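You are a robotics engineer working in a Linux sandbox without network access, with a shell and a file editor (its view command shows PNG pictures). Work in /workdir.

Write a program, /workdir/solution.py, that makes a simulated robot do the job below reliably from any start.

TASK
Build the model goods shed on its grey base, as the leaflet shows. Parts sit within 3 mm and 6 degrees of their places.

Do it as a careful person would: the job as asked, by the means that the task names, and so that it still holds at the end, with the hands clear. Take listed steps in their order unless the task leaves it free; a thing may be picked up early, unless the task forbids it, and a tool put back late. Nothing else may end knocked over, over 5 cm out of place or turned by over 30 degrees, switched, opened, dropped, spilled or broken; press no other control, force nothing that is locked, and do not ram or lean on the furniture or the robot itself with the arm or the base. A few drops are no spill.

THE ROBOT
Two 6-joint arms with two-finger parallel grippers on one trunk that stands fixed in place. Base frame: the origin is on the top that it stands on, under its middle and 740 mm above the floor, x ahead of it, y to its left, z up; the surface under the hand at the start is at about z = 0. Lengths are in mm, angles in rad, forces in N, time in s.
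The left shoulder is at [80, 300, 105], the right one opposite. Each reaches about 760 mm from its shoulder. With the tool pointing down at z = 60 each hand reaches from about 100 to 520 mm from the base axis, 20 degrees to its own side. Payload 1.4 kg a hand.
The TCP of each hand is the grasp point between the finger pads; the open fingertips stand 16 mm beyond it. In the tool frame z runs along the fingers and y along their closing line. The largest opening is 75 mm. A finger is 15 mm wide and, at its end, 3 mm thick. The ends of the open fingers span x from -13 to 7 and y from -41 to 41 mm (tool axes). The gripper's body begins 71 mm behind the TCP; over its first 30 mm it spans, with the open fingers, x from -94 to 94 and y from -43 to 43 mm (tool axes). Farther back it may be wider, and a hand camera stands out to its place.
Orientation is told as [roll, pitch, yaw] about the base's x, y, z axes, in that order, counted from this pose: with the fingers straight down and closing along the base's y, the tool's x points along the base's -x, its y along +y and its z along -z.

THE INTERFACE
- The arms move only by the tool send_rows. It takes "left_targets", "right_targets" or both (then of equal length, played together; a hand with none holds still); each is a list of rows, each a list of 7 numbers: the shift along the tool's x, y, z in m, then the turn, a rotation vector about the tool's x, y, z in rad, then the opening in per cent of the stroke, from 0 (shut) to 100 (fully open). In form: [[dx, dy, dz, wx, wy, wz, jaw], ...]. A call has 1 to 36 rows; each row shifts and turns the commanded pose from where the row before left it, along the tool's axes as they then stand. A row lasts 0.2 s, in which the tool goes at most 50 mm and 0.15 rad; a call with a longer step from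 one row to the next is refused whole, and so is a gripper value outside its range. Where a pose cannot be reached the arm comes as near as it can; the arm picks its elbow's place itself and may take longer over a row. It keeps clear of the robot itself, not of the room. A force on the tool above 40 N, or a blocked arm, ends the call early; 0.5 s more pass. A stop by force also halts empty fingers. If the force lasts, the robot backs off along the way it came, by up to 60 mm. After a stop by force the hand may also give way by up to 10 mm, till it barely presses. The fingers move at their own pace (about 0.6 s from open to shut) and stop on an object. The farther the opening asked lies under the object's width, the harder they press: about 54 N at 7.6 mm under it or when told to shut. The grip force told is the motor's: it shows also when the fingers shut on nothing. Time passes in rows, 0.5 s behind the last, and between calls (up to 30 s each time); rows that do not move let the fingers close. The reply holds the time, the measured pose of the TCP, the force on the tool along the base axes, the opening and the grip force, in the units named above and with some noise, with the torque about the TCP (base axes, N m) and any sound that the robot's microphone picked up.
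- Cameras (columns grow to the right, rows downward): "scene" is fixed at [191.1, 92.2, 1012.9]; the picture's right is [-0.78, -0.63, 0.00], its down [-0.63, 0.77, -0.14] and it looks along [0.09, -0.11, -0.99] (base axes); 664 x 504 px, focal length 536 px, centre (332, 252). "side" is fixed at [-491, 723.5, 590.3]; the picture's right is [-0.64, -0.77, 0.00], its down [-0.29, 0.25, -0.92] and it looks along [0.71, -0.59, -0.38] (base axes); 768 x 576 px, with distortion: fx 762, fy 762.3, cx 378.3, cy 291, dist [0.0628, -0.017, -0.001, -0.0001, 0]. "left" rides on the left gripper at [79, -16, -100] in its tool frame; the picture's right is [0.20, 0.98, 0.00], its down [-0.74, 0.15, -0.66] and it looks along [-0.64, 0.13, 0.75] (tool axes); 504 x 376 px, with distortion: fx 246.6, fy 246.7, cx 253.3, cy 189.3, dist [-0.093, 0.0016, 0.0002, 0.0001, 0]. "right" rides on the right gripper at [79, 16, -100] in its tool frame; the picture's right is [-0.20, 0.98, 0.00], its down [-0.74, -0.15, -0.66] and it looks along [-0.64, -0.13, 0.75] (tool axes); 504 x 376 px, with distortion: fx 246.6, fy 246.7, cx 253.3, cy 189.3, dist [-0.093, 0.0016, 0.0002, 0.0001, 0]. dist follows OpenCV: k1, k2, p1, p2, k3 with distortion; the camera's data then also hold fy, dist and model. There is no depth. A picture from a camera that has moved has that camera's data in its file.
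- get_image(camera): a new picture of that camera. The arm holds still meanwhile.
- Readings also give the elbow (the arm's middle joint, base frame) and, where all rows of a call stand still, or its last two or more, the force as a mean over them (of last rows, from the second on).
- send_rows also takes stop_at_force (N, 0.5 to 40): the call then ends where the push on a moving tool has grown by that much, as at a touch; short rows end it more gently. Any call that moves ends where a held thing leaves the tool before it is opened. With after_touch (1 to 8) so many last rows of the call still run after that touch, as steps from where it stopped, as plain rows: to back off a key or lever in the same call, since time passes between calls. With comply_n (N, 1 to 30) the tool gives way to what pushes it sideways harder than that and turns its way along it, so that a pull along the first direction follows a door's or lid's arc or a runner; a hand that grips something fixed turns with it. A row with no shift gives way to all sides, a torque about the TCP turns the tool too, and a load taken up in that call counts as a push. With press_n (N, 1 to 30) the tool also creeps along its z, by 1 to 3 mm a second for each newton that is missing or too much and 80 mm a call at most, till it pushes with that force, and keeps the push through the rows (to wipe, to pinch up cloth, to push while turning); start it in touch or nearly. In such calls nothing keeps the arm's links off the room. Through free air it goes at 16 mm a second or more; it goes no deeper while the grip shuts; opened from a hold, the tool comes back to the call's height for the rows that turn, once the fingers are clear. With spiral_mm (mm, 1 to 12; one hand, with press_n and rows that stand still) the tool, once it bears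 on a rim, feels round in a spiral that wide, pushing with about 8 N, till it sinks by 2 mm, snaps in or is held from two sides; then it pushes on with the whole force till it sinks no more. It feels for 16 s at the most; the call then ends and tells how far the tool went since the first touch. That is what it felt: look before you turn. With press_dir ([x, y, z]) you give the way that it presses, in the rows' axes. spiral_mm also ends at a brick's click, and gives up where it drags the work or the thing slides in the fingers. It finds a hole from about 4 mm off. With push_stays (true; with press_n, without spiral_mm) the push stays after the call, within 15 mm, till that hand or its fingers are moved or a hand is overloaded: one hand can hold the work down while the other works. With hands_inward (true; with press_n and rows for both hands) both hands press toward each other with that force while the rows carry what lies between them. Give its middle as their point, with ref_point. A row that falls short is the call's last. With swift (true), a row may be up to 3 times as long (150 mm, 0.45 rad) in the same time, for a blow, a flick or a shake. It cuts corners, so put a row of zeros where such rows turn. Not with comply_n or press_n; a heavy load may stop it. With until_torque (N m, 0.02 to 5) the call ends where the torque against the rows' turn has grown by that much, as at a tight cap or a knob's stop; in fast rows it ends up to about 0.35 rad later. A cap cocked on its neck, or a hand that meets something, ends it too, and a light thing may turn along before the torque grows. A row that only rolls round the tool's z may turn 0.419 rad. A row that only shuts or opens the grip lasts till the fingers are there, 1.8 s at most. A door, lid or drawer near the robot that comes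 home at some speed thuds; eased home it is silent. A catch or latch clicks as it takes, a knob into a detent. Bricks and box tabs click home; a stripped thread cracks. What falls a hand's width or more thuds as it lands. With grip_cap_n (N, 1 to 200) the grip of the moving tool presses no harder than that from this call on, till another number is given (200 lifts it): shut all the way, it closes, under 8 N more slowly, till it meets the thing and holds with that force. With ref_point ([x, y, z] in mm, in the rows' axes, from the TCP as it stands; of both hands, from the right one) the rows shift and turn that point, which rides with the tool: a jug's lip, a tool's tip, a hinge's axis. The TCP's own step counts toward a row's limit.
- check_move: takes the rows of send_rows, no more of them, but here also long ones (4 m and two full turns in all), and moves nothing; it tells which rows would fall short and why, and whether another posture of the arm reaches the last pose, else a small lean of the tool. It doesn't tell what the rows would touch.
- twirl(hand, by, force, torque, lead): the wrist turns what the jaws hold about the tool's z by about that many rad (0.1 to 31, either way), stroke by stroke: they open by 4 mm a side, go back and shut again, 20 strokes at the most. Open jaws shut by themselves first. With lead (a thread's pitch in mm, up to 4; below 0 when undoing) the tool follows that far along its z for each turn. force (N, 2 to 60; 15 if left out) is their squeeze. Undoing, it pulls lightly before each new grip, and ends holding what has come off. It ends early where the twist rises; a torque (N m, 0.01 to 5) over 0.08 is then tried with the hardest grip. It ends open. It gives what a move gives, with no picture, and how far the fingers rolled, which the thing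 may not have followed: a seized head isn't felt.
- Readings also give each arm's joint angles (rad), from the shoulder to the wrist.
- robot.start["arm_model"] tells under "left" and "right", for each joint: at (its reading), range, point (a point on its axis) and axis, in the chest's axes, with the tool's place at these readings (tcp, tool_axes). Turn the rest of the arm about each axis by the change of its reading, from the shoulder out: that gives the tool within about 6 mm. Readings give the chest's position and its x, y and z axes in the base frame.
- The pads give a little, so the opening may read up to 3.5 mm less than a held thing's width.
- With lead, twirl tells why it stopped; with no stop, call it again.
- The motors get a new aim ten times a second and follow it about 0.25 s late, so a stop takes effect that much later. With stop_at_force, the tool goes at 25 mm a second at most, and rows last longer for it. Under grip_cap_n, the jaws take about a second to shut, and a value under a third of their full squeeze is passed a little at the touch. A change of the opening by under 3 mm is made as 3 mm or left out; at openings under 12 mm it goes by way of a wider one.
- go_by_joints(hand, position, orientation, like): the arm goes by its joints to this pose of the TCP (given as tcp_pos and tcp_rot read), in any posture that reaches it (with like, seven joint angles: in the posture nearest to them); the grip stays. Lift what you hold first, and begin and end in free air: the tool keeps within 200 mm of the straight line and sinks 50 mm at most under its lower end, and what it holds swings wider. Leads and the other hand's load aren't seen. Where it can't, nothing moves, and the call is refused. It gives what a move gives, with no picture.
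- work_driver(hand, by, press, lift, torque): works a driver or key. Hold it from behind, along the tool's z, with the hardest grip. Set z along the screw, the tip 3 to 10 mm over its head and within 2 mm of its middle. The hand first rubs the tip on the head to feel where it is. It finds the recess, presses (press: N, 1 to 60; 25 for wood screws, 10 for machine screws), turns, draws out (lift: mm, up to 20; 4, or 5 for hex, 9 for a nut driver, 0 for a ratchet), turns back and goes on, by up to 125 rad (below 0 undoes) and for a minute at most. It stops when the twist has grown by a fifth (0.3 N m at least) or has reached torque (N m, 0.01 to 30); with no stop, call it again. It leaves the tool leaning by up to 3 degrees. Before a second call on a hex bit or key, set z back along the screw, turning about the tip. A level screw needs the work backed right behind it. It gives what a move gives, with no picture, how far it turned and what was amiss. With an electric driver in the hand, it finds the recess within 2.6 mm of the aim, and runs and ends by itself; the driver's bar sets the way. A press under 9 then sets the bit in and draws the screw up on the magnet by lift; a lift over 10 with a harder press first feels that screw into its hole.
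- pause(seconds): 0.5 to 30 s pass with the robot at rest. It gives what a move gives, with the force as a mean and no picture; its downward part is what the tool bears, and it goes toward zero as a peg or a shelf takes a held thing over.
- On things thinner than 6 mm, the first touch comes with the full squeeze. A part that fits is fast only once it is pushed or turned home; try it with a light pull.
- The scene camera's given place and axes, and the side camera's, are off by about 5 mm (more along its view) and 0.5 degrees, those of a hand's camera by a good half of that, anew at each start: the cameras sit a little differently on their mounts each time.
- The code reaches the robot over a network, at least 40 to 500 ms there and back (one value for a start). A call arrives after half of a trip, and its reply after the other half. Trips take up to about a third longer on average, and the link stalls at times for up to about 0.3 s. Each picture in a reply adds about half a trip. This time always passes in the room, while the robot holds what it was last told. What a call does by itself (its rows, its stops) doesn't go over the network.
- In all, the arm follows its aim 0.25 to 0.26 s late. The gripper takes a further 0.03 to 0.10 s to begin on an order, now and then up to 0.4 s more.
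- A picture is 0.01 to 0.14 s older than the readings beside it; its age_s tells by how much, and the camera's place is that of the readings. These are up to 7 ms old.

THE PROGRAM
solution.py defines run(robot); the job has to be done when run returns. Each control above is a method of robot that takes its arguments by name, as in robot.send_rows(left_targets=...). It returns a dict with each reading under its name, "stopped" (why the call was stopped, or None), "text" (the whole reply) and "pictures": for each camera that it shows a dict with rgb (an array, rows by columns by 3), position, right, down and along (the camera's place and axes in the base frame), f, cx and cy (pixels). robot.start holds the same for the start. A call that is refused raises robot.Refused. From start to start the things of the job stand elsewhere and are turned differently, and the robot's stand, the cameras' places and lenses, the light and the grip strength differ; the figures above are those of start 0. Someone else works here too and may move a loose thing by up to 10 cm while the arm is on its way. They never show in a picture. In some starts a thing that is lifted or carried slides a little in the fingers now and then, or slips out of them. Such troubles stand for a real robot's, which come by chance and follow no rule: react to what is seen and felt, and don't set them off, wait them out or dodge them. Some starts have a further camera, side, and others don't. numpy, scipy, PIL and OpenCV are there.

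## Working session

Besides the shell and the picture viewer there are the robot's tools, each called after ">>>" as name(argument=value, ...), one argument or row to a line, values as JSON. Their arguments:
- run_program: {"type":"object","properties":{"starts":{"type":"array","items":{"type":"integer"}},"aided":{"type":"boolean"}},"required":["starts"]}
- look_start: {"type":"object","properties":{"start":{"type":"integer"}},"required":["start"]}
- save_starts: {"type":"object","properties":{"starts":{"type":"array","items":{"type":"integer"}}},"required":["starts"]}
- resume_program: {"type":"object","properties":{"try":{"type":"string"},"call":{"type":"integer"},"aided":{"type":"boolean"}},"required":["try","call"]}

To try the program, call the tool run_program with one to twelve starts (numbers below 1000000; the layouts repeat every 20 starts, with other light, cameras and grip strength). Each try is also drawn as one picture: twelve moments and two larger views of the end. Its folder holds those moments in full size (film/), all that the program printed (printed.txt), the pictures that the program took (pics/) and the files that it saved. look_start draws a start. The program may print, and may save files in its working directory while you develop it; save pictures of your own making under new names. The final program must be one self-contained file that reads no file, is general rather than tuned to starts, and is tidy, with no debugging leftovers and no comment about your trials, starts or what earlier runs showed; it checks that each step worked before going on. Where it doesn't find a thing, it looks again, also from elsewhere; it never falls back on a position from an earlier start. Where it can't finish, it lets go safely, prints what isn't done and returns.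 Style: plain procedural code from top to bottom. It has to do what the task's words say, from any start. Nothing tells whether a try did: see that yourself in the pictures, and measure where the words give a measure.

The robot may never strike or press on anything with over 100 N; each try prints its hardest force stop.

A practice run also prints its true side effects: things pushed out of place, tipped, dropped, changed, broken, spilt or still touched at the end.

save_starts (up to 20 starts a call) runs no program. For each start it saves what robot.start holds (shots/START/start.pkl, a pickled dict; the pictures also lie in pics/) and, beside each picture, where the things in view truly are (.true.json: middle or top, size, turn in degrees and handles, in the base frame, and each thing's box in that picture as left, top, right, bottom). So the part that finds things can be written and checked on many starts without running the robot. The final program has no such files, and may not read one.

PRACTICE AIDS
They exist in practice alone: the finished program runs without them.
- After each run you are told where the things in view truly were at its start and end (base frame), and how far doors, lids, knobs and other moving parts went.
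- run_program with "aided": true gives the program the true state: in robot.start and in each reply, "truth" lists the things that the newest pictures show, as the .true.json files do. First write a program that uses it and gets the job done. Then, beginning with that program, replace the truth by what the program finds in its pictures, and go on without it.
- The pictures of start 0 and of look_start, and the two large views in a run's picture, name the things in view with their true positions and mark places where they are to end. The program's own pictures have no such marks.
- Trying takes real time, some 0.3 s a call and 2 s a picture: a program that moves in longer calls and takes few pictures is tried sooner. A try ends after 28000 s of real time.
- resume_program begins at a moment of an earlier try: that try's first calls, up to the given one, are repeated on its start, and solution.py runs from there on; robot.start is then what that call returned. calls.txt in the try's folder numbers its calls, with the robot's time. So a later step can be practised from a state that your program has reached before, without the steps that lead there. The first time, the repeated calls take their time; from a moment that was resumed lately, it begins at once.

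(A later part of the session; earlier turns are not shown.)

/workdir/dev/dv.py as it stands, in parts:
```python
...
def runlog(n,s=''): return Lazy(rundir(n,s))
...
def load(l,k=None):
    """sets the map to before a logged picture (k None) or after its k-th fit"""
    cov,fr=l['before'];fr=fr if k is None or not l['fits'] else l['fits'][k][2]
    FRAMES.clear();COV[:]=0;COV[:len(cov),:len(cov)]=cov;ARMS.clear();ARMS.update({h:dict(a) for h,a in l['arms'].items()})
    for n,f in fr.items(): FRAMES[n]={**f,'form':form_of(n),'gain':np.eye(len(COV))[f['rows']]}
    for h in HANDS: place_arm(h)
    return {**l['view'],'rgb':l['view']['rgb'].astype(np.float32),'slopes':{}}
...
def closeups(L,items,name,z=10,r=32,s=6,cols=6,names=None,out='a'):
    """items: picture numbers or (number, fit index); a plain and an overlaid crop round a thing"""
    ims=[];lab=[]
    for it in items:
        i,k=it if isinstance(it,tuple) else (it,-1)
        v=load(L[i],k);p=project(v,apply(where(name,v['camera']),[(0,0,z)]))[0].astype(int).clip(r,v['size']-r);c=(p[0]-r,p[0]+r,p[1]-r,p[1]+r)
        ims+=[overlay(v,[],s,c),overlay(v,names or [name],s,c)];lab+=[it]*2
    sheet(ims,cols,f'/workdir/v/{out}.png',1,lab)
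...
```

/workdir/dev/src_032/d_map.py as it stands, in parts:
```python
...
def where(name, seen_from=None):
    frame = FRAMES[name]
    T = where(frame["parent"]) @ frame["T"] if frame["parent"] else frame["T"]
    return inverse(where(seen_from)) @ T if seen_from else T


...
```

```bash
cd /workdir; cat dev/src/j_build.py dev/src/k_run.py; cat dev/main_dev.py dev/mk.py dev/f.sh dev/sm.sh
```

```text
# ---------------------------------------------------------------- taking and setting parts

GRIP_FORCE = 50.0
CLOSING = spread(0.2, 3.0, 0.2, 3.0, 0.2, 3.0)
BUMPED = spread(0.5, 0.5, 0.02, 0.01, 0.01, 0.3)
DRAGGED = spread(1.2, 0.3, 0.1, 0.05, 0.05, 0.2)
PRESSED = spread(1.0, 1.0, 1.5, 0.4, 0.4, 0.2)
RELEASED = spread(0.7, 0.7, 1.0, 1.2, 1.2, 1.2)
# How far off a part may be along its x and y and still enter its seat, if it is not a wall.
PLAY = {"post": (0.5, 0.5), "beam": (9.0, 1.0), "roof": (9.0, 3.0), "chimney": (0.7, 0.7), "vent": (0.6, 0.5),
        "barrel": (0.6, 0.6), "pot": (0.9, 0.9)}
SLIDING = ("beam", "roof")  # nothing centres these along the shed
# Ways into a seat, as the height over the rim, the shift and the lean in degrees. A wall dips one
# corner into its groove and is pushed over to that side, so that the other corner clears its post.
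STRAIGHT = [(height, 0, 0) for height in (5, 4, 1.5, -1, -4, -6.5, -9)]
CORNER_FIRST = [(5, -1.5, 6), (3, -1.5, 6), (1, -1.5, 6), (-2, -1.5, 6), (-4.5, -1.5, 6), (-4.5, -1.5, 6), (-4.5, 1, 6),
                (-4.5, 1, 6), (-7.5, 1, 5.5), (-10, 0.6, 3), (-12, 0, 0)]


def holds(hand):
    return ARMS[hand]["held"] is not None


def rise(robot, hand, height):
    """Lifts the hand straight up by this much, or as far as the joints and the things above it allow."""
    path = line(hand, where(hand), at(z=height) @ where(hand), 9.0)
    free = clearance(hand, np.nan_to_num([ARMS[hand]["q"], *path]), [ARMS[hand]["opening"]], obstacles(hand))
    usable = (room_in_joints(hand, path) > -0.01) & (free[1:] > min(free[0], 2) - 2.5)
    if not usable.all(): say("  rise cut", round(height), int(np.cumprod(usable).sum()), len(usable), free.min().round(1))
    return follow(robot, hand, path[np.cumprod(usable).astype(bool)], free=False)


def relax(robot, hand):
    """Takes the push off the arm without moving it."""
    arm = ARMS[hand]
    arm["side"] = np.zeros(6)
    send_aims(robot, hand, [arm["read"] + arm["bias"]], 1)


def approach(robot, hand, name, grasp, height, within):
    """Brings the open hand to this height over its grasp, looking and correcting till it is about that near.
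    Where that takes long, it lifts the fingertips off whatever they may drag on."""
    for patience in (1.0, 1.2, 1.7, 2.3, 3.0):
        goal = at(z=height) @ where(name) @ grasp
        say("  approach", round(height), six(offset(where(hand), goal)), six(doubt(name, hand)))
        if length(goal[:3, 3] - where(hand)[:3, 3]) < within * patience:
            return True
        if patience > 1.5 and not height:
            go_straight(robot, hand, at(z=4) @ goal)
        moved = go_straight(robot, hand, goal)
        if not (look(robot, hand, name if height else None) and moved) or where(hand)[2, 3] > goal[2, 3] + 12:
            break
    return False


def take(robot, hand, name, grasp, width):
    """Picks a part up. True if the hand holds it."""
    arm, grip, lift = ARMS[hand], hand + " grip", headroom(name, where(name), grasp)
    arm.update(jaw=width + JAW_ROOM, width=width)
    if not (travel(robot, hand, joints_at(hand, at(z=lift) @ where(name) @ grasp)) and look(robot, hand, name)
            and approach(robot, hand, name, grasp, lift, 3.5)):
        return False
    lying, tight = lean_of(where(name)) > 45 * DEG, width + JAW_ROOM > STROKE
    near = (not tight or approach(robot, hand, name, grasp, 10, 1.2)) and approach(robot, hand, name, grasp, 0, 1.5)
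    if near:
        if lying:
            go_straight(robot, hand, at(z=-2.5) @ where(name) @ grasp, free=False)
        relax(robot, hand)
        set_jaws(robot, hand, 0, grip_cap_n=GRIP_FORCE)
        send_aims(robot, hand, [], 4)
    say("  opening", arm["opening"], width)
    if not (near and width - 4 < arm["opening"] < width + 2):
        set_jaws(robot, hand, width + JAW_ROOM)
        rise(robot, hand, lift)
        FRAMES[name]["sure"] = False
        return False
    if FRAMES[name]["parent"]:
        loosen(FRAMES[name]["parent"], BUMPED)
    put(grip, grasp, np.zeros((6, 6)), name)
    hang(grip, hand)
    put(name, inverse(grasp), np.zeros((6, 6)), grip)
    loosen(grip, CLOSING)
    settle(grip, np.eye(4), (30, 0.15, 30, 0.3, 30, 0.4), hand)
    say("  grip", six(offset(np.eye(4), FRAMES[grip]["T"])), six(doubt(grip, hand)))
    arm["held"] = name
    rise(robot, hand, max(30, 100 - where(name)[2, 3]))
    return holds(hand)


def insert(robot, hand, name, support, seat, entry):
    """Brings the held part down into its seat; where it meets the rim, lifts it and aims where
    the seat is likeliest to be after all. True if it has gone in."""
    form, slides = FRAMES[name]["form"], support and name in SLIDING

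    def corner(side):
        return at(side * form["high"][0])

    def poses(path, side, aside=(0, 0)):
        """The part's poses along a path of its lower corner on this side."""
        heights, shifts, leans = np.array(path, float).T
        part = corner(side) @ at(side * shifts + aside[0], aside[1], yaw=0 * shifts) @ turn("y", side * leans * DEG) @ corner(-side)
        return at(z=np.maximum(entry + heights, -4), yaw=0 * heights) @ pose_of((support, seat)) @ part

    def joints(*way):
        return joints_at(hand, poses(*way) @ where(hand, name))

    def height():
        return (apply(where(name), form["outline"]) - apply(pose_of((support, seat)), form["outline"]))[:, 2].max()

    def watch():
        seen = holds(hand) and look(robot, hand, support, may_hide=True, room=max(height(), 0))
        say("  seen", seen, six(offset(seat, where(name, support))), round(height(), 1), doubt(name, support)[:3], "grip", six(offset(np.eye(4), FRAMES[hand + " grip"]["T"])))
        return seen

    def lower(path):
        """Returns how high the part has stopped, by the readings or the picture, whichever says higher; None if unseen."""
        follow(robot, hand, path, free=False)
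        say("  lowered, by readings", six(offset(seat, where(name, support))), round(height(), 1), aim, side, "missed", missed)
        felt = height()
        loosen(hand, PRESSED)
        for thing in lineage(support):
            loosen(thing, DRAGGED if thing in SLIDING else BUMPED)
        seen = watch()
        loosen(hand, PRESSED)
        return max(felt, height()) if seen else None

    near = 1 if where(hand + " camera", name)[0, 3] > 0 else -1
    sides = (near, -near, 0) if support and name in RACK_SLOTS else (0,)
    side = max(sides, key=lambda side: min(room_in_joints(hand, joints(CORNER_FIRST, side)).min(), 0.02))
    path = CORNER_FIRST if side else STRAIGHT
    asides = np.array(list(itertools.product((0, -12, 12), repeat=2)))
    hovers = np.array([joints([(gap, *path[0][1:]) for gap in (30, 20, 10)], side, aside) for aside in asides])
    free = clearance(hand, np.nan_to_num(hovers), [ARMS[hand]["width"]], obstacles(hand), load_of(hand))
    worth = 1000 * np.minimum(room_in_joints(hand, hovers), 0.02) + np.minimum(free, 18) - 0.3 * length(asides)[:, None]
    if not (travel(robot, hand, hovers.reshape(-1, 6)[worth.argmax()]) and watch()):
        return False
    entered, play = max(entry / 2, entry - 4.5), PLAY.get(kind_of(name), (1.3, 2.0) if side else (0.6, 2.0))
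    aims = np.array(list(itertools.product(np.linspace(-2.5, 2.5, 21), repeat=2)))
    hits = np.exp(-np.square((aims[:, None] - aims) / np.hypot(play, 0.5)).sum(2))
    chances, drift = (1 + np.square(aims / 0.9).sum(1)) ** -2, np.zeros(2)
    for attempt in range(10):
        aim = aims[(hits @ chances).argmax()] - drift
        follow(robot, hand, np.linspace(ARMS[hand]["q"], joints(path, side, aim)[0], 5)[1:])
        if not watch() or attempt and height() > entry + 15:
            say("NOTE unseen or blocked", name, attempt + 1)
            return False
        follow(robot, hand, joints(path, side, aim)[1:3], free=False)
        missed = 0.7 * offset(poses(path, side, aim)[2] @ corner(side), where(name) @ corner(side))[:2]
        stop = lower(joints(path, side, aim)[3:]) if holds(hand) else None
        for _ in range(2):
            if stop is not None and 3 < stop < entered:
                heights = np.linspace(height() - entry, -4 - entry, int(abs(height()) / 6) + 2)[1:]
                stop = lower(joints([(z, 0, 0) for z in heights], 0, aim))
        if stop is None:
            say("NOTE unseen", name, attempt + 1)
            return False
        if slides:
            missed[0] = offset(seat, where(name, support))[0] - aim[0]
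        if stop < min(3.5 + 0.3 * attempt, entry / 2) and not (slides and abs(aim[0] + missed[0]) > 0.9 + 0.2 * attempt):
            say("TAPS", name, attempt + 1)
            return True
        drift = np.clip(drift + 0.5 * (missed - drift), -2.5, 2.5)
        chances *= 1 - 0.8 * (stop > entered) * np.exp(-np.square((aims - aim - missed) / play).sum(1))
        loosen(hand + " grip", 2 * CREEP)
        rise(robot, hand, entry + 12 - height())
    return False


def let_go(robot, hand, support):
    """Opens the fingers, leaves the part on this support, lifts the hand off it and looks at it.
    A finger that lies under the part is drawn out first."""
    arm = ARMS[hand]
    name = arm["held"]
    relax(robot, hand)
    hang(name, support)
    loosen(name, RELEASED)
    arm["held"] = None
    set_jaws(robot, hand, arm["width"] + JAW_ROOM)
    if abs(where(hand)[2, 1]) > 0.5:
        go_straight(robot, hand, where(hand) @ at(z=-40), free=False)
    rise(robot, hand, headroom(name, where(name), where(hand, name)))
    look(robot, hand, name)


def deliver(robot, hand, place):
    """Sets the held part into this place and lets it go; where that fails, lifts it clear again."""
    name = ARMS[hand]["held"]
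    if insert(robot, hand, name, *place):
        let_go(robot, hand, place[0])
    elif holds(hand):
        SETBACKS[hand].append(pose_of(place) @ where(hand, name))
        rise(robot, hand, max(place[2] + 10 + pose_of(place)[2, 3] - where(name)[2, 3], 5))


def set_aside(robot, hand):
    """Puts down what the hand holds, in a spare place or else on whatever is below it."""
    for _ in range(4):
        if holds(hand):
            say("NOTE aside", ARMS[hand]["held"])
            deliver(robot, hand, spare_place(hand, ARMS[hand]["held"]))
    if holds(hand):
        path = line(hand, where(hand), at(z=-300) @ where(hand), 3.0)
        free = clearance(hand, path, [ARMS[hand]["width"]], obstacles(hand), load_of(hand)) > 0
        follow(robot, hand, path[np.cumprod(free).astype(bool)], free=False)
        let_go(robot, hand, None)


def move_part(robot, name, goal):
    """Makes one move of a part toward its goal. One that does not go in is put down for a new grasp."""
    move = plan_move(name, goal)
    if not move:
        return
    hand, grasp, width, place = move
    tool = where(name) @ grasp
    if take(robot, hand, name, grasp, width):
        deliver(robot, hand, place)
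        set_aside(robot, hand)
    else:
        SETBACKS[hand].append(tool)


# ---------------------------------------------------------------- the job

# The leaflet's steps: each part with what it sits on, its seat there, and how far above the seat it enters.
STEPS = {
    **{f"post {number}": ("base", at(x, y, 5), 13) for number, (x, y) in enumerate(SOCKETS, 1)},
    "partition": ("base", at(-10, 0, DECK, np.pi / 2), 61.5),
    "gable 1": ("base", at(-78, 0, DECK, np.pi / 2), 61.5),
    "gable 2": ("base", at(58, 0, DECK, np.pi / 2), 61.5),
    "plain": ("base", at(-44, 40, DECK), 61.5),
    "window 1": ("base", at(24, 40, DECK), 61.5),
    "door": ("base", at(-44, -40, DECK), 61.5),
    "window 2": ("base", at(24, -40, DECK), 61.5),
    "beam": ("base", at(-10, 0, 98), 12),
    "roof": ("base", at(-10, 0, 75), 12),
    "chimney": ("roof", at(50, 0, 43.2), 9),
    "vent": ("roof", at(-47, 0, 43.2), 9),
    "barrel": ("base", at(85, -36, 12.2), 5.8),
    "pot": ("chimney", at(0, 0, 36), 5.7),
}


def nearest_seat(name):
    support, seat, _ = STEPS[name]
    return min(seat @ symmetries(name), key=lambda T: length(offset(T, where(name, support))[3:]))


def seated(name, slack=2.1):
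    """Whether the part has been seen in its seat; one that can slide there may be off along the shed by this slack."""
    miss = offset(nearest_seat(name), where(name, STEPS[name][0]))
    return (FRAMES[name]["sure"] and name in things() and abs(miss[0]) < (slack if name in SLIDING else 3.2) and abs(miss[1]) < 3.2
            and -5 < miss[2] < 3.2 and length(miss[3:5]) < 5.5 * DEG and (abs(miss[5]) < 5.5 * DEG or len(symmetries(name)) > 4))


def build_step(robot, name):
    """Sets one part, in several moves if need be. True if it has been seen in its seat."""
    support, slack = STEPS[name][0], 2.1
    for moves in range(12):
        if not all(FRAMES[thing]["sure"] or locate(robot, thing) for thing in (support, name)):
            break
        if name not in RACKED and FRAMES[name]["parent"] == support:
            gauge(robot, name, support)
        say("  seated?", name, FRAMES[name]["sure"], six(offset(nearest_seat(name), where(name, support))), six(doubt(name, support)))
        if seated(name, slack):
            hang(name, support)
            along, about = 5 if name in SLIDING else 0.5, 1.5 if len(symmetries(name)) < 5 else 30
            settle(name, nearest_seat(name), (along, 0.5, 0.4, 0.4, 0.4, about), support)
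            return True
        if FRAMES[name]["sure"]:
            move_part(robot, name, STEPS[name])
            slack = min(1.3 + 0.2 * moves, 2.1)
    return False


def undone():
    """The parts that do not show in their seats, in the leaflet's order, apart from those that the roof covers."""
    names = list(STEPS)
    return [name for name in names[names.index("roof") if FRAMES["roof"]["parent"] else 0:] if not seated(name)]


def build(robot):
    """Takes up the first step that is undone till none is, and then checks that the roof has not slid meanwhile."""
    for _ in range(3 * len(STEPS)):
        name = (undone() + ["roof"])[0]
        checkpoint(robot, name)
        if not build_step(robot, name) or name == "roof" and not undone():
            return


def run(robot):
    if not survey(robot):
        print("Not done: the kit is not to be seen.")
        return
    try:
        for name in ("post rack", "wall rack", *LOOSE):
            locate(robot, name)
        build(robot)
    except robot.Refused as refusal:
        print("The robot refused a move:", refusal)
    for hand in HANDS:
        set_aside(robot, hand)
        park(robot, hand)
    print("Not done: " + ", ".join(undone()) if undone() else "The shed is built.")
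import sys; sys.path.insert(0,'/workdir/dev')
from dv import *
import dv
RESUME=None
def run(robot):
  try:
    if RESUME: restore(RESUME[0]);build(robot);[park(robot,h) for h in HANDS];print(undone())
    else: dv.run(robot)
    picture(robot,'scene')
    for n in ('chimney','vent','barrel','pot'):
        if FRAMES[n]['sure']: say('END',n,six(offset(nearest_seat(n),where(n,STEPS[n][0]))))
  finally: dump()
"""strips the dev lines from src and writes final.py"""
import glob,re
out=[]
for f in sorted(glob.glob('/workdir/dev/src/[a-z]_*.py')):
    for l in open(f).read().splitlines():
        if re.search(r'\bsay\(|\bcheckpoint\(|# dev$',l): continue
        out.append(l)
s='\n'.join(out)+'\n';compile(s,'final','exec');open('/workdir/dev/final.py','w').write(s);print(len(out),'lines')
f () 
{ 
    grep -v -e '  fit' -e 'grip shares' -e ' route .*True' -e 'pass_through.*True' -e 'plan_move' -e viewpoint -e ' approach ' -e ' opening ' $1/say.txt | awk -F'[][]' -v a=$2 -v b=$3 '$2>=a && $2<=b' | sed 's/  */ /g; s/\] \[[^]]*\] grip/] grip/' | cut -c1-150
}
#!/bin/bash
for d in /workdir/runs/$1*; do echo "== $d $(tail -1 $d/say.txt | cut -c1-8)"; grep -e TAPS $d/say.txt | sed 's/.*TAPS //; s/ \([0-9]*\)$/:\1/' | tr '\n' ',' ; echo; grep -e 'False' -e 'NOTE' $d/say.txt | cut -c1-130 | head -${2:-14}; tail -2 $d/printed.txt 2>/dev/null; done
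```

```bash
cd /workdir; . dev/f.sh; f runs/032_start2011 1440 1620 | head -90; cat dev/dv.py
```

```text
[1444] lowered, by readings [ 0.79 0.08 0.72 0.03 -0.02 -0.1 ] 0.7 [0. 0.] 0 missed [ 0.01 -0.63]
[1446] seen True [ 0.49 0.02 0.96 0.07 -0.01 -0.11] 1.0 [0.21 0.47 0.48] grip [-0.19 -0.03 0.18 -0.03 -0.19 0. ]
[1446] TAPS vent 1
[1446] insert right vent roof -> True 23.0s
[1454] share vent 0.34
[1454] spot vent -> False 0.1s
[1456] way None [13. 68.] -0.9 0
[1462] way None [71. 29.] -0.3 0
[1470] share vent 0.96
[1470] spot vent -> True 0.1s
[1470] inspect vent -> True 15.6s
[1470] locate vent -> True 15.6s
[1472] way None [30. 26.] -0.3 0
[1476] gauged vent left [ 53. -52. 259.] [ 0.27 -0.25 0.54 0.07 -0.41 -0.47] [1.17 0.77 1.12]
[1478] way None [27. 71.] -0.4 0
[1485] way None [68. 26.] -0.4 0
[1492] gauged vent right [-138. 90. 272.] [ 0.3 -0.24 0.59 -0.04 -0.47 -0.51] [0.46 0.52 0.28]
[1494] way None [27. 29.] -0.5 0
[1498] gauged vent right [-12. 131. 259.] [ 0.16 -0.09 0.54 0.34 -0.24 -0.57] [0.38 0.42 0.22]
[1498] gauge vent roof -> None 27.5s
[1498] seated? vent True [ 0.16 -0.09 0.54 0.34 -0.24 -0.57] [0.38 0.42 0.22 0.95 0.77 0.91]
[1498] build_step vent -> True 90.4s
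[1499] CHECKPOINT 17 clock 1459.0
[1499] seated? barrel True [ -56.71 -380.23 -11.88 -0. 0.01 -2.7 ] [0.48 0.24 0.23 0.09 0.1 1.35]
[1500] STEP barrel right 0.01 tilt -50 [ 1.63 -9.25 27.79] 21.4 0.68 base [ 85. -36. 12.2] 0
[1501] way None [28. -1.] 1.2 0
[1507] way None [23. 1.] -0.4 0
[1516] take right barrel -> False 15.8s
[1517] way None [-1. 25.] 2.4 0
[1525] share barrel 0.84
[1525] spot barrel -> True 0.2s
[1525] inspect barrel -> True 9.4s
[1525] locate barrel -> True 9.4s
[1525] seated? barrel True [ -56.89 -380.26 -11.82 0. 0. -3.88] [0.49 0.31 0.37 0.11 0.1 2.44]
[1526] STEP barrel right 0.02 tilt -40 [ 1.44 -8.16 28.89] 21.4 0.68 base [ 85. -36. 12.2] 0
[1529] way None [24. 1.] 0.2 0
[1542] take right barrel -> False 15.5s
[1543] way None [ 0. 21.] 5.0 0
[1543] route right -> False 0.4s
[1544] way None [ 1. 21.] 6.2 0
[1544] route right -> False 0.6s
[1546] way None [ 1. 21.] 5.9 0
[1546] route right -> False 0.4s
[1546] pass_through right -> False 3.5s
[1547] way None [ 1. 22.] 2.4 0
[1554] share barrel 0.97
[1554] spot barrel -> True 0.1s
[1554] inspect barrel -> True 11.8s
[1554] locate barrel -> True 11.8s
[1554] seated? barrel True [ -56.95 -380.25 -11.64 -0.01 -0.01 -3.38] [0.51 0.38 0.43 0.11 0.11 2.17]
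[1555] STEP barrel right 0.0 tilt -50 [ 1.63 -9.25 27.79] 21.4 0.68 base [ 85. -36. 12.2] 0
[1557] way None [24. 0.] 1.9 0
[1569] take right barrel -> False 13.6s
[1570] way None [ 0. 23.] 2.6 0
[1570] route right -> False 0.3s
[1571] way None [ 1. 23.] 0.3 0
[1574] way None [ 0. 23.] 0.6 0
[1576] pass_through right -> False 7.2s
[1577] way None [ 0. 24.] 0.3 0
[1580] way None [ 0. 24.] 3.6 0
[1580] route right -> False 0.4s
[1581] way None [ 0. 24.] 3.6 0
[1581] route right -> False 0.3s
[1581] pass_through right -> False 5.0s
[1581] inspect barrel -> False 12.4s
[1582] way None [71. 71.] -11.1 0
[1587] way None [ 0. 68.] 0.3 0
[1590] way None [ 0. 68.] 0.5 0
[1593] way None [ 0. 68.] 1.9 0
[1594] pass_through right -> False 8.2s
[1596] way None [71. 71.] -11.2 0
[1601] way None [-0. 68.] 0.3 0
[1604] way None [ 0. 68.] 0.7 0
[1607] way None [ 0. 68.] 0.7 0
[1609] pass_through right -> False 8.0s
[1611] seek barrel -> False 1.3s
[1613] found barrel [(0.28, array([ 145., -321., 29.]), array([ 0.24, -0.58, -0.78])), (0.23, array([ 152., -339., 4.]), array([-0.16, 0.57, 0.81])), 
[1616] way None [ 0. 23.] 1.4 0
[1618] way None [ 0. 23.] 0.2 0
[1620] way None [ 0. 23.] 1.1 0
"""dev harness: the core plus logging, aided map, overlays"""
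import glob,pickle,json,sys,time,os
sys.path.insert(0,'/workdir/dev')
for _f in sorted(glob.glob('/workdir/dev/src/[a-z]_*.py')): exec(compile(open(_f).read(),_f,'exec'))
from camu import sheet,start
np.set_printoptions(precision=2,suppress=True,linewidth=200)
KIND={'goods shed base':'base','grooved timber post':'post','door panel':'door','window panel':'window','plain brick panel':'plain','plastered partition':'partition','brick gable':'gable','ridge beam':'beam','slate roof':'roof'}
def truth_of(s): return json.load(open(f'/workdir/shots/{s%20}/pics/000_scene.true.json'))['things']
def aided_map(truth,leaf=((470,257),(507,-143))):
    x,y=truth[1]['centre'][0]+25,truth[1]['centre'][1]-48
    put('mat',at(x+98,y+225),spread(3,3,.1,.01,.01,.1),form=FORMS['mat'])
    put('post rack',at(x,y),spread(.5,.5,.1,.02,.02,.2),form=FORMS['post rack']);put('wall rack',at(x+45,y+450),spread(2,2,.1,.02,.02,.2),form=FORMS['wall rack'])
    n={}
    for t in truth:
        k=KIND[t['name']];n[k]=n.get(k,0)+1;name=f'{k} {n[k]}' if k in('post','window','gable') else k
        put(name,at(*t['centre'][:2],t['foot_top_z'][0],t['yaw']*DEG),spread(.7,.7,.1,.05,.05,.6) if k in('base','roof','beam') else spread(.6,.6,.1,.2,.2,.6),form=FORMS[k])
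    A,B=np.array(leaf,float);u=unit(B-A);m=np.array([-u[1],u[0]])
    FIXTURES['leaflet']=[solid([(*(p+m*d),z) for p in(A-5*u,B+5*u) for d,z in((0,0),(150,262),(250,0))],'lead')['planes']]
LOG=[];_picture=picture;_fit=fit;T0=time.time()
def picture(robot,hand):
    dump();v=_picture(robot,hand);LOG.append(dict(view={**v,'rgb':v['rgb'].astype(np.uint8),'slopes':{}},hand=hand,arms={h:dict(a) for h,a in ARMS.items()},before=small(remember()),fits=[]));v['n']=len(LOG)-1;return v
def small(m): return m[0].astype(np.float32)[:6*len(m[1]),:6*len(m[1])].copy(),{n:{k:v for k,v in f.items() if k not in('form','gain')} for n,f in m[1].items()}
def fit(view,names):
    t=time.time();r=_fit(view,names)
    if 'n' in view and LOG[view['n']]: LOG[view['n']]['fits'].append((names,r,small(remember())[1]))
    say('  fit',view.get('n'),{k:(int(c),round(float(s),2)) for k,(c,s) in r.items() if c},f'{time.time()-t:.1f}s');return r
OUT=[]
def say(*a):
    OUT.append(' '.join(str(x) for x in a))
    if os.path.basename(os.getcwd())=='dev': print(OUT[-1])
    else: open('say.txt','a').write(f'[{time.time()-T0:.0f}] '+OUT[-1]+'\n')
def dump():
    os.makedirs('L',exist_ok=True)
    for i,l in enumerate(LOG):
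        if l is not None: pickle.dump(l,open(f'L/{i:03d}.pkl','wb'))
        if i<len(LOG)-1: LOG[i]=None
class Lazy:
    def __init__(s,d): s.f=sorted(glob.glob(d+'/L/*.pkl'))
    def __len__(s): return len(s.f)
    def __getitem__(s,i): return pickle.load(open(s.f[i],'rb'))
def rundir(n,s=''): return sorted(glob.glob(f'/workdir/runs/{n:03d}_*{s}'))[0]
def runlog(n,s=''): return Lazy(rundir(n,s))
def form_of(n): return FINGERS[int(n.split()[-1])] if 'finger' in n else FORMS.get(kind_of(n))
def load(l,k=None):
    """sets the map to before a logged picture (k None) or after its k-th fit"""
    cov,fr=l['before'];fr=fr if k is None or not l['fits'] else l['fits'][k][2]
    FRAMES.clear();COV[:]=0;COV[:len(cov),:len(cov)]=cov;ARMS.clear();ARMS.update({h:dict(a) for h,a in l['arms'].items()})
    for n,f in fr.items(): FRAMES[n]={**f,'form':form_of(n),'gain':np.eye(len(COV))[f['rows']]}
    for h in HANDS: place_arm(h)
    return {**l['view'],'rgb':l['view']['rgb'].astype(np.float32),'slopes':{}}
def overlay(view,names,s=2,crop=None,gam=0.7):
    im=(255*(view['rgb']/255)**gam).astype(np.uint8);im=cv2.resize(im,None,fx=s,fy=s,interpolation=cv2.INTER_CUBIC)
    e=expected_edges(view,names) if names else {'index':[]}
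    if len(e['index']):
        px,_=edge_pixels(view,e);m,w=measure(view,e,px,2.5)
        for p,a,b in zip(px,m,w): cv2.circle(im,tuple(int(round(v*16)) for v in (p+.5)*s-.5),14,(0,255,0) if abs(a)<1 and b>.3 else (255,255,0) if b>.3 else (255,0,255),-1,cv2.LINE_AA,4)
    return im if crop is None else im[int(crop[2]*s):int(crop[3]*s),int(crop[0]*s):int(crop[1]*s)]
def show(n,idx,s=1.5,cols=3,crop=(52,452,0,260),names=None,k=-1,st='',out='a'):
    L=runlog(n,st) if isinstance(n,int) else n;ims=[]
    for i in idx:
        v=load(L[i],k);ims.append(overlay(v,[x for x in things() if 'finger' not in x or L[i]['hand'] in x] if names is None else names,s,crop))
    sheet(ims,cols,f'/workdir/v/{out}.png',1,list(idx))
def rect(view,T,ax,ra,rb,off,s=8,gam=0.6,grid=10):
    """view of the plane of thing pose T (camera axes) spanned by axes ax=(a,b); b is up"""
    a=np.arange(ra[0],ra[1],1/s);b=np.arange(rb[1],rb[0],-1/s);A,B=np.meshgrid(a,b);P=np.full((A.size,3),float(off));P[:,ax[0]]=A.ravel();P[:,ax[1]]=B.ravel()
    m=project(view,apply(T,P)).astype(np.float32).reshape(*A.shape,2)
    im=(255*(np.clip(cv2.remap(view['rgb'],m[...,0],m[...,1],cv2.INTER_CUBIC),0,255)/255.)**gam).astype(np.uint8)
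    for x in range(-200,201,grid):
        for y in range(-200,201,grid): cv2.circle(im,(int((x-ra[0])*s),int((rb[1]-y)*s)),2 if x==0 or y==0 else 1,(0,255,255),-1)
    return im
def six(x): return np.r_[x[:3],x[3:]/DEG].round(2)
def begin(robot,layout):
    enter_arms(robot.start);enter_fixtures(robot.start['pictures']['scene']['position']);aided_map(truth_of(layout))
    for h in HANDS:
        confirm(make_view(h+' camera',robot.start['pictures'][h]),[f'{h} finger -1',f'{h} finger 1'],0.3);set_aim(robot,h)
        say(h,'mount',six(offset(ARMS[h]['mount'],FRAMES[h+' camera']['T'])))
def report(layout):
    tr={KIND[t['name']]:t for t in truth_of(layout)};P=np.array(truth_of(layout)[1]['centre'][:2])+(25,-48)
    d=where('post rack')[:2,3]-P
    say('rack off',d.round(1),round(yaw_of(where('post rack'))/DEG,1),'wall',(where('wall rack','post rack')[:2,3]).round(1),'mat',where('mat','post rack')[:2,3].round(1),'leaflet',(where('leaflet')[:2,3]-where('mat')[:2,3]).round())
    W=at(*P)@inverse(where('post rack'))
    for n in('base','roof','beam'):
        T=W@where(n);say(' ',n,FRAMES[n]['sure'],(T[:2,3]-tr[n]['centre'][:2]).round(1),round(T[2,3],1),round((yaw_of(T)/DEG-tr[n]['yaw']+180)%360-180,1))
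    say(' ',*[f"{n} {FRAMES[n]['sure']} {(W@where(n))[:3,3].round()} {yaw_of(where(n))/DEG:.0f}" for n in('chimney','barrel','vent','pot')])
def layout_here(): return int(os.getcwd().split('start')[-1])%20
def wrap(name,show=lambda r:r):
    f=globals()[name]
    def g(*a,**k):
        t=time.time();r=f(*a,**k);say(name,*[x for x in a if isinstance(x,str)],'->',show(r),f'{time.time()-t:.1f}s');return r
    globals()[name]=g
wrap('seek');wrap('spot');wrap('inspect');wrap('locate');wrap('pass_through');wrap('route',lambda r:r is not None);wrap('viewpoint',lambda r:r and r[0])
SEEN=set()
def checkpoint(robot,name,done=()):
    """state for resume_program: the number of the last call is in calls.txt at this clock"""
    if name in SEEN: say('NOTE recheck',name,FRAMES[name]['sure'],six(offset(nearest_seat(name),where(name,STEPS[name][0]))));return
    SEEN.add(name)
    tag=list(STEPS).index(name) if name in STEPS else name
    r=robot.pause(seconds=0.5);say('CHECKPOINT',tag,'clock',r['clock'])
    [v.update(slopes={}) for v in FIRST_VIEWS.values()];pickle.dump((remember()[0],{n:{k:v for k,v in f.items() if k not in('form',)} for n,f in FRAMES.items()},ARMS,FIXTURES,FIRST_VIEWS if tag==0 else {},set(done)),open(f'ck_{tag}.pkl','wb'))
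def restore(path):
    cov,fr,arms,fx,ln,done=pickle.load(open(path,'rb'));FIRST_VIEWS.update(pickle.load(open(os.path.dirname(path)+'/ck_0.pkl','rb'))[4]);FRAMES.clear();COV[:]=cov;ARMS.clear();ARMS.update(arms);FIXTURES.clear();FIXTURES.update(fx)
    for n,f in fr.items(): FRAMES[n]={**f,'form':form_of(n)}
    return done
wrap('gauge');wrap('take');wrap('insert');wrap('build_step');wrap('plan_move',lambda r:r is not None)
def closeups(L,items,name,z=10,r=32,s=6,cols=6,names=None,out='a'):
    """items: picture numbers or (number, fit index); a plain and an overlaid crop round a thing"""
    ims=[];lab=[]
    for it in items:
        i,k=it if isinstance(it,tuple) else (it,-1)
        v=load(L[i],k);p=project(v,apply(where(name,v['camera']),[(0,0,z)]))[0].astype(int).clip(r,v['size']-r);c=(p[0]-r,p[0]+r,p[1]-r,p[1]+r)
        ims+=[overlay(v,[],s,c),overlay(v,names or [name],s,c)];lab+=[it]*2
    sheet(ims,cols,f'/workdir/v/{out}.png',1,lab)
def pics(n,st,t0,t1):
    import re
    return sorted({int(m[2]) for l in open(rundir(n,st)+'/say.txt') if (m:=re.match(r'\[(\d+)\]   fit (\d+)',l)) and t0<=int(m[1])<=t1})
```

```bash
cd /workdir; . dev/f.sh; f runs/032_start2012 1560 1800 | head -90
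```

```text
[1562] way None [72. 72.] -11.5 0
[1567] way None [69. 69.] -10.7 0
[1573] seek pot -> True 1.2s
[1574] way None [69. 25.] -0.5 0
[1579] share pot 0.0
[1579] spot pot -> False 0.0s
[1580] way None [21. 19.] -0.4 0
[1586] share pot 0.0
[1586] spot pot -> False 0.1s
[1586] inspect pot -> False 12.8s
[1588] found pot [(0.14, array([ 185., -457., 2.]), array([-0.31, 0.29, 0.91])), (-0.06, array([ 177., -449., 22.]), array([ 0.31, -0.28, -0.91]))]
[1589] way None [20. 19.] 0.3 0
[1596] found pot [(0.01, array([ 202., -366., 1.]), array([-0.32, 0.23, 0.92])), (-0.04, array([ 195., -360., 22.]), array([ 0.33, -0.23, -0.92])), (-
[1597] way None [17. 24.] 0.2 0
[1606] found pot [(0.19, array([ 271., -720., 5.]), array([0.92, 0.15, 0.36])), (0.19, array([ 284., -718., 12.]), array([-0.96, 0.03, -0.26])), (0.17
[1606] judged [ 271.22 -720.12 4.62] [0.92 0.15 0.36] [0. 0.] [0.01 0.05]
[1606] judged [ 284.23 -718.44 11.53] [-0.96 0.03 -0.26] [0. 0.33] [0.01 0.35]
[1606] judged [ 285.61 -713.6 22.3 ] [-0.12 -0.39 -0.92] [0. 0.] [0.01 0.06]
[1606] judged [ 278.25 -720.39 0.97] [0.3 0.19 0.94] [0. 0.31] [0. 0.33]
[1606] judged [ 104.12 -598.5 153.24] [-0.01 0. 1. ] [0. 0.71] [0. 0.56]
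[1608] way None [25. 50.] -0.2 0
[1618] found pot [(0.31, array([ 279., -719., 5.]), array([-0.96, 0.09, 0.27])), (0.3, array([ 257., -721., 9.]), array([ 0.95, 0.29, -0.12])), (0.27,
[1618] judged [ 279.44 -719.07 5.04] [-0.96 0.09 0.27] [0. 0.07 0. ] [0.01 0.12 0.12]
[1618] judged [ 257.23 -721.43 8.84] [ 0.95 0.29 -0.12] [0. 0.43 0. ] [0.01 0.44 0.1 ]
[1618] judged [ 268.31 -723.84 2.69] [0.05 0.66 0.75] [0. 0. 0.1] [0. 0.31 0.09]
[1619] judged [ 269.15 -712.94 22.57] [ 0.03 -0.28 -0.96] [0. 0.18 0.04] [0.03 0.27 0.17]
[1619] judged [ 104.12 -598.5 153.24] [-0.01 0. 1. ] [0. 0.93 0. ] [0. 0. 0.]
[1621] way None [50. 22.] -0.3 0
[1627] found pot [(0.33, array([ 291., -721., 6.]), array([0.98, 0.16, 0.06])), (0.27, array([ 295., -715., 17.]), array([ 0.82, -0.19, -0.54])), (0.2
[1627] judged [ 291.29 -720.97 5.57] [0.98 0.16 0.06] [0. 0.19 0.17] [0.2 0.19 0.18]
[1627] judged [ 294.9 -714.91 17.03] [ 0.82 -0.19 -0.54] [0. 0.19 0.13] [0.05 0.23 0.19]
[1628] judged [ 314.73 -715.94 13.04] [-0.92 -0.18 -0.34] [0. 0.28 0.24] [0. 0.22 0.25]
[1628] judged [ 298.54 -711.91 21.99] [ 0.19 -0.43 -0.88] [0. 0.07 0.03] [0.1 0.07 0.08]
[1628] judged [ 104.12 -598.5 153.24] [-0.01 0. 1. ] [0.12 0. 0. ] [0.11 0. 0. ]
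[1631] way None [24. 39.] -0.4 0
[1641] found pot [(0.3, array([ 279., -717., 5.]), array([-0.95, -0.09, 0.29])), (0.28, array([ 257., -720., 11.]), array([ 0.96, 0.18, -0.2 ])), (0.2
[1641] judged [ 278.57 -716.97 4.93] [-0.95 -0.09 0.29] [0.09 0. 0.16] [0.05 0.08 0.2 ]
[1642] judged [ 256.89 -719.65 10.6 ] [ 0.96 0.18 -0.2 ] [0. 0.04 0.11] [0.07 0.08 0.19]
[1642] judged [ 266.42 -713.98 22.4 ] [ 0.21 -0.09 -0.97] [0.08 0.12 0. ] [0.09 0.16 0.01]
[1642] judged [ 277.01 -713.9 15.68] [-0.83 -0.27 -0.49] [0.04 0. 0.14] [0.12 0.08 0.14]
[1642] judged [ 104.12 -598.5 153.24] [-0.01 0. 1. ] [0. 0. 0.] [0. 0. 0.]
[1644] way None [38. 25.] -0.0 0
[1657] found pot [(0.23, array([ 282., -721., 8.]), array([-0.98, 0.21, -0.06])), (0.21, array([ 258., -720., 5.]), array([0.93, 0.23, 0.28])), (0.19,
[1657] judged [ 281.92 -721. 7.61] [-0.98 0.21 -0.06] [0.06 0.22 0. ] [0.15 0.24 0.1 ]
[1657] judged [ 258.08 -719.7 4.85] [0.93 0.23 0.28] [0.04 0.24 0. ] [0.17 0.25 0.1 ]
[1658] judged [ 267.34 -714.41 22.33] [ 0.15 -0.12 -0.98] [0.29 0. 0. ] [0.26 0.03 0.04]
[1658] judged [ 261.44 -728.76 3.41] [0.26 0.77 0.58] [0.06 0.07 0.19] [0.15 0.11 0.23]
[1658] judged [ 104.12 -598.5 153.24] [-0.01 0. 1. ] [0. 0. 0.] [0. 0. 0.]
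[1661] way None [25. 30.] -0.3 0
[1674] found pot [(0.2, array([ 287., -718., 10.]), array([ 0.99, -0.04, -0.17])), (0.2, array([ 313., -718., 9.]), array([-0.99, -0.04, -0.14])), (0.
[1674] judged [ 287.16 -718.26 9.69] [ 0.99 -0.04 -0.17] [0.08 0.12 0. ] [0.12 0.18 0.05]
[1674] judged [ 313.2 -718.46 9.31] [-0.99 -0.04 -0.14] [0.04 0.07 0. ] [0.17 0.15 0.03]
[1675] judged [ 288.57 -722.25 4.32] [0.8 0.45 0.39] [0. 0.19 0. ] [0.03 0.24 0.04]
[1675] judged [ 291.53 -714.92 2.49] [ 0.63 -0.23 0.75] [0.12 0.03 0. ] [0.16 0.08 0.1 ]
[1675] judged [ 104.12 -598.5 153.24] [-0.01 0. 1. ] [0. 0. 0.] [0. 0. 0.]
[1678] way None [30. 21.] 0.1 0
[1686] found pot [(0.13, array([ 280., -717., 10.]), array([-0.97, -0.13, -0.21])), (0.12, array([ 257., -718., 9.]), array([ 0.99, 0. , -0.12])), (0.
[1686] judged [ 279.57 -717.26 10.46] [-0.97 -0.13 -0.21] [0. 0. 0.14] [0.07 0.02 0.12]
[1687] judged [ 256.81 -718.28 8.99] [ 0.99 0. -0.12] [0.07 0. 0.09] [0.23 0.06 0.15]
[1687] judged [ 267.17 -713.01 22.44] [-0.04 -0.3 -0.95] [0.04 0. 0.11] [0.08 0.04 0.11]
[1687] judged [ 258.34 -729.13 4.84] [0.64 0.74 0.2 ] [0.05 0. 0.06] [0.16 0.05 0.11]
[1687] judged [ 104.12 -598.5 153.24] [-0.01 0. 1. ] [0. 0. 0.] [0. 0. 0.]
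[1690] way None [21. 22.] 0.3 0
[1703] found pot [(0.14, array([ 290., -718., 6.]), array([ 1. , -0.03, -0.01])), (0.12, array([ 312., -717., 8.]), array([-0.98, -0.19, -0.07])), (0.
[1703] judged [ 290.07 -718.07 6.45] [ 1. -0.03 -0.01] [0.04 0. 0. ] [0.17 0.07 0.04]
[1704] judged [ 312.24 -716.62 7.82] [-0.98 -0.19 -0.07] [0. 0. 0.11] [0.02 0.05 0.17]
[1704] judged [ 297.48 -714.18 21.31] [ 0.47 -0.26 -0.84] [0. 0.14 0.08] [0.02 0.15 0.1 ]
[1704] judged [ 288.52 -726.16 4.44] [0.71 0.63 0.32] [0.05 0.03 0. ] [0.05 0.06 0.02]
[1704] judged [ 104.12 -598.5 153.24] [-0.01 0. 1. ] [0. 0. 0.] [0. 0. 0.]
[1707] way None [23. 36.] -0.0 0
[1717] found pot [(0.1, array([ 292., -719., 5.]), array([0.98, 0.09, 0.18])), (0.1, array([ 291., -715., 18.]), array([ 0.79, -0.17, -0.59])), (0.09,
[1717] judged [ 291.68 -719.47 5.12] [0.98 0.09 0.18] [0.09 0.1 0.05] [0.1 0.08 0.16]
[1717] judged [ 291.47 -714.95 17.61] [ 0.79 -0.17 -0.59] [0. 0.03 0.04] [0.02 0.03 0.07]
[1717] judged [ 311.62 -717.51 13.53] [-0.93 -0.08 -0.35] [0.07 0.11 0.05] [0.12 0.15 0.13]
[1717] judged [ 309.21 -717.31 3.03] [-0.74 -0.05 0.67] [0.08 0.12 0.19] [0.17 0.15 0.19]
[1717] judged [ 104.12 -598.5 153.24] [-0.01 0. 1. ] [0. 0. 0.] [0. 0. 0.]
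[1721] way None [36. 22.] 0.1 0
[1736] found pot [(0.1, array([ 264., -751., 5.]), array([-0.06, 1. , 0.05])), (0.06, array([ 262., -725., 6.]), array([ 0.09, -1. , 0.04])), (0.05, a
[1736] judged [ 264.09 -751.26 5.4 ] [-0.06 1. 0.05] [0.08 0.04 0. ] [0.15 0.09 0. ]
[1736] judged [ 104.12 -598.5 153.24] [-0.01 0. 1. ] [0. 0. 0.] [0. 0. 0.]
[1740] way None [22. 28.] 0.0 0
[1748] locate pot -> False 206.0s
[1748] build_step pot -> False 254.8s
[1749] way None [27. 69.] -0.6 0
[1753] END chimney [-0.18 0.45 0.32 0.24 -0.18 -0.03]
[1753] END vent [-0.23 -0.16 0.14 0.12 -0.08 0.16]
[1753] END barrel [ 0.55 -0.38 0.06 0.33 0.03 -0.01]
```

```bash
cd /workdir; . dev/f.sh; f runs/032_start2012 1490 1563 | head -60; grep -n "  fit" runs/032_start2012/say.txt | awk -F'[][]' '$2>=1520 && $2<=1565' | cut -c1-220 | tail -40
```

```text
[1493] gauged barrel right [ 91. -189. 182.] [ 0.86 0.27 0.09 1.82 -0.66 0.02] [0.45 0.57 0.31]
[1493] gauge barrel base -> None 31.1s
[1493] seated? barrel True [ 0.86 0.27 0.09 1.82 -0.66 0.02] [0.45 0.57 0.31 1.09 0.94 1.73]
[1493] build_step barrel -> True 86.6s
[1494] CHECKPOINT 18 clock 1433.7
[1494] seated? pot True [ 281.7 137.81 -155.73 -0.12 0.26 8.65] [0.67 1.48 0.7 0.17 0.16 2.51]
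[1494] STEP pot right 0.42 tilt 20 [-1.54 -2.67 27.46] 13.3 0.61 chimney [ 0. 0. 36.] 0
[1495] way None [30. 22.] -0.2 0
[1506] grip [-1.11 -0. 0.22 -0. 0.04 0. ] [0.3 0.15 0.46 0.3 0.23 0.4 ]
[1510] take right pot -> True 15.8s
[1511] carry pot [53. 30.] -0.7 0
[1521] seen True [-1.06 -0.35 34.95 -0. 0.22 0.04] 35.0 [0.39 0.5 0.6 ] grip [-1.11 -0. 0.23 -0. 0.03 0. ]
[1525] seen True [-0.89 -0.13 10.99 -0.14 0.2 -0.09] 11.0 [0.34 0.43 0.52] grip [-1.09 0.01 0.27 -0. 0.05 0. ]
[1532] lowered, by readings [ 0.4 -0.34 -0.71 0.06 0.13 -0.2 ] -0.7 [0. 0.] 0 missed [0.33 0.26]
[1533] seen True [ 0.37 -0.39 -0.57 0.08 0.16 -0.31] -0.5 [0.4 0.49 0.56] grip [-1.09 0.01 0.27 -0. 0.05 0. ]
[1533] TAPS pot 1
[1533] insert right pot chimney -> True 23.9s
[1542] share pot 0.0
[1542] spot pot -> False 0.1s
[1543] way None [21. 25.] -0.1 0
[1547] share pot 0.0
[1547] spot pot -> False 0.1s
[1548] way None [27. 25.] 0.0 0
[1552] share pot 0.0
[1552] spot pot -> False 0.1s
[1552] inspect pot -> False 9.4s
[1553] way None [72. 72.] -11.4 0
[1557] way None [24. 69.] -0.2 0
[1562] way None [72. 72.] -11.5 0
1437:[1521]   fit 172 {'pot': (8, 0.38)} 0.0s
1438:[1521]   fit 172 {'pot': (10, 0.5)} 0.0s
1439:[1521]   fit 172 {'pot': (6, 0.17)} 0.0s
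1440:[1521]   fit 172 {'pot': (5, 0.0)} 0.0s
1441:[1521]   fit 172 {'pot': (6, 0.0)} 0.1s
1442:[1521]   fit 172 {'pot': (9, 0.0)} 0.1s
1444:[1521]   fit 172 {'roof': (133, 0.77), 'chimney': (78, 0.94)} 0.3s
1446:[1525]   fit 173 {'pot': (17, 0.71)} 0.0s
1447:[1525]   fit 173 {'pot': (19, 0.68)} 0.0s
1448:[1525]   fit 173 {'pot': (15, 0.67)} 0.0s
1449:[1525]   fit 173 {'pot': (9, 0.44)} 0.0s
1450:[1525]   fit 173 {'pot': (10, 0.4)} 0.0s
1452:[1525]   fit 173 {'roof': (155, 0.8), 'chimney': (74, 0.85)} 0.3s
1455:[1533]   fit 174 {'pot': (7, 0.29)} 0.0s
1456:[1533]   fit 174 {'pot': (14, 0.57)} 0.0s
1458:[1533]   fit 174 {'roof': (183, 0.88), 'chimney': (62, 0.65)} 0.3s
1462:[1542]   fit 175 {'roof': (138, 0.78), 'chimney': (59, 0.8)} 0.3s
1463:[1542]   fit 175 {'pot': (12, 0.5)} 0.0s
1464:[1542]   fit 175 {'pot': (10, 0.4)} 0.0s
1471:[1547]   fit 176 {'roof': (132, 0.96), 'chimney': (49, 0.84)} 0.3s
1472:[1547]   fit 176 {'pot': (10, 1.0)} 0.0s
1473:[1547]   fit 176 {'pot': (10, 1.0)} 0.0s
1480:[1552]   fit 177 {'post rack': (252, 0.8), 'roof': (172, 0.84), 'chimney': (63, 0.67)} 0.5s
1481:[1552]   fit 177 {'pot': (9, 0.67)} 0.0s
1482:[1552]   fit 177 {'pot': (9, 0.67)} 0.0s
```

View /workdir/runs/032_start2012/film.png

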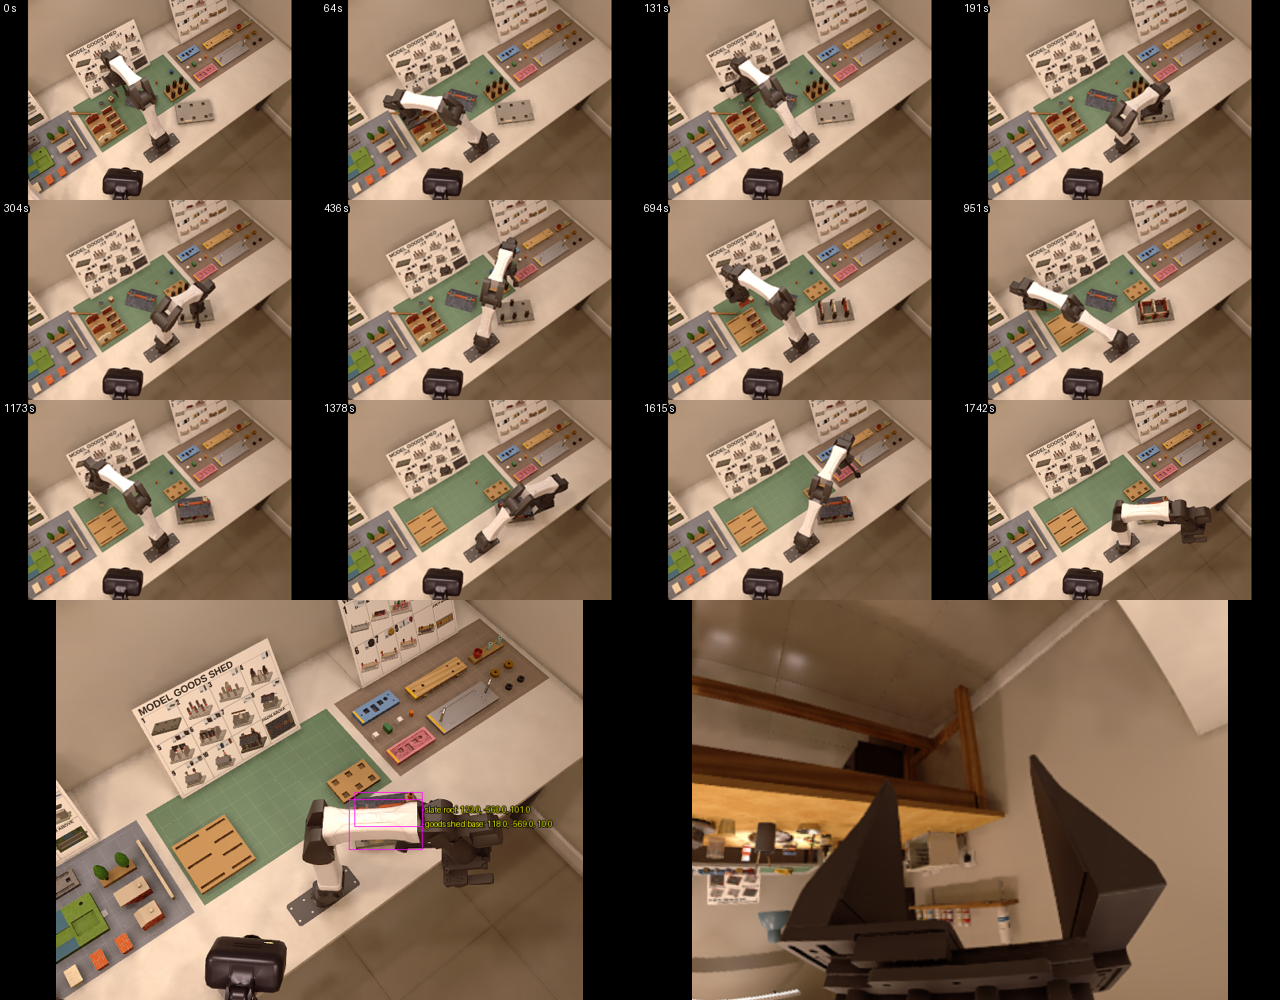

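```bash
cd /workdir/dev; export OMP_NUM_THREADS=1; python -c "
from dv import *
L=runlog(32,'2012');closeups(L,[174,175,176,177],'pot',z=12,r=30,s=6,cols=4,names=['pot','chimney'])
for i in (175,176,177):
  v=load(L[i],-1);print(where(v['camera'],'pot')[:3,3])
"
```

```text
[-72.48 -88.69 113.72]
[-53.84 -92.24 138.33]
[  49.6  -113.75  124.76]
```

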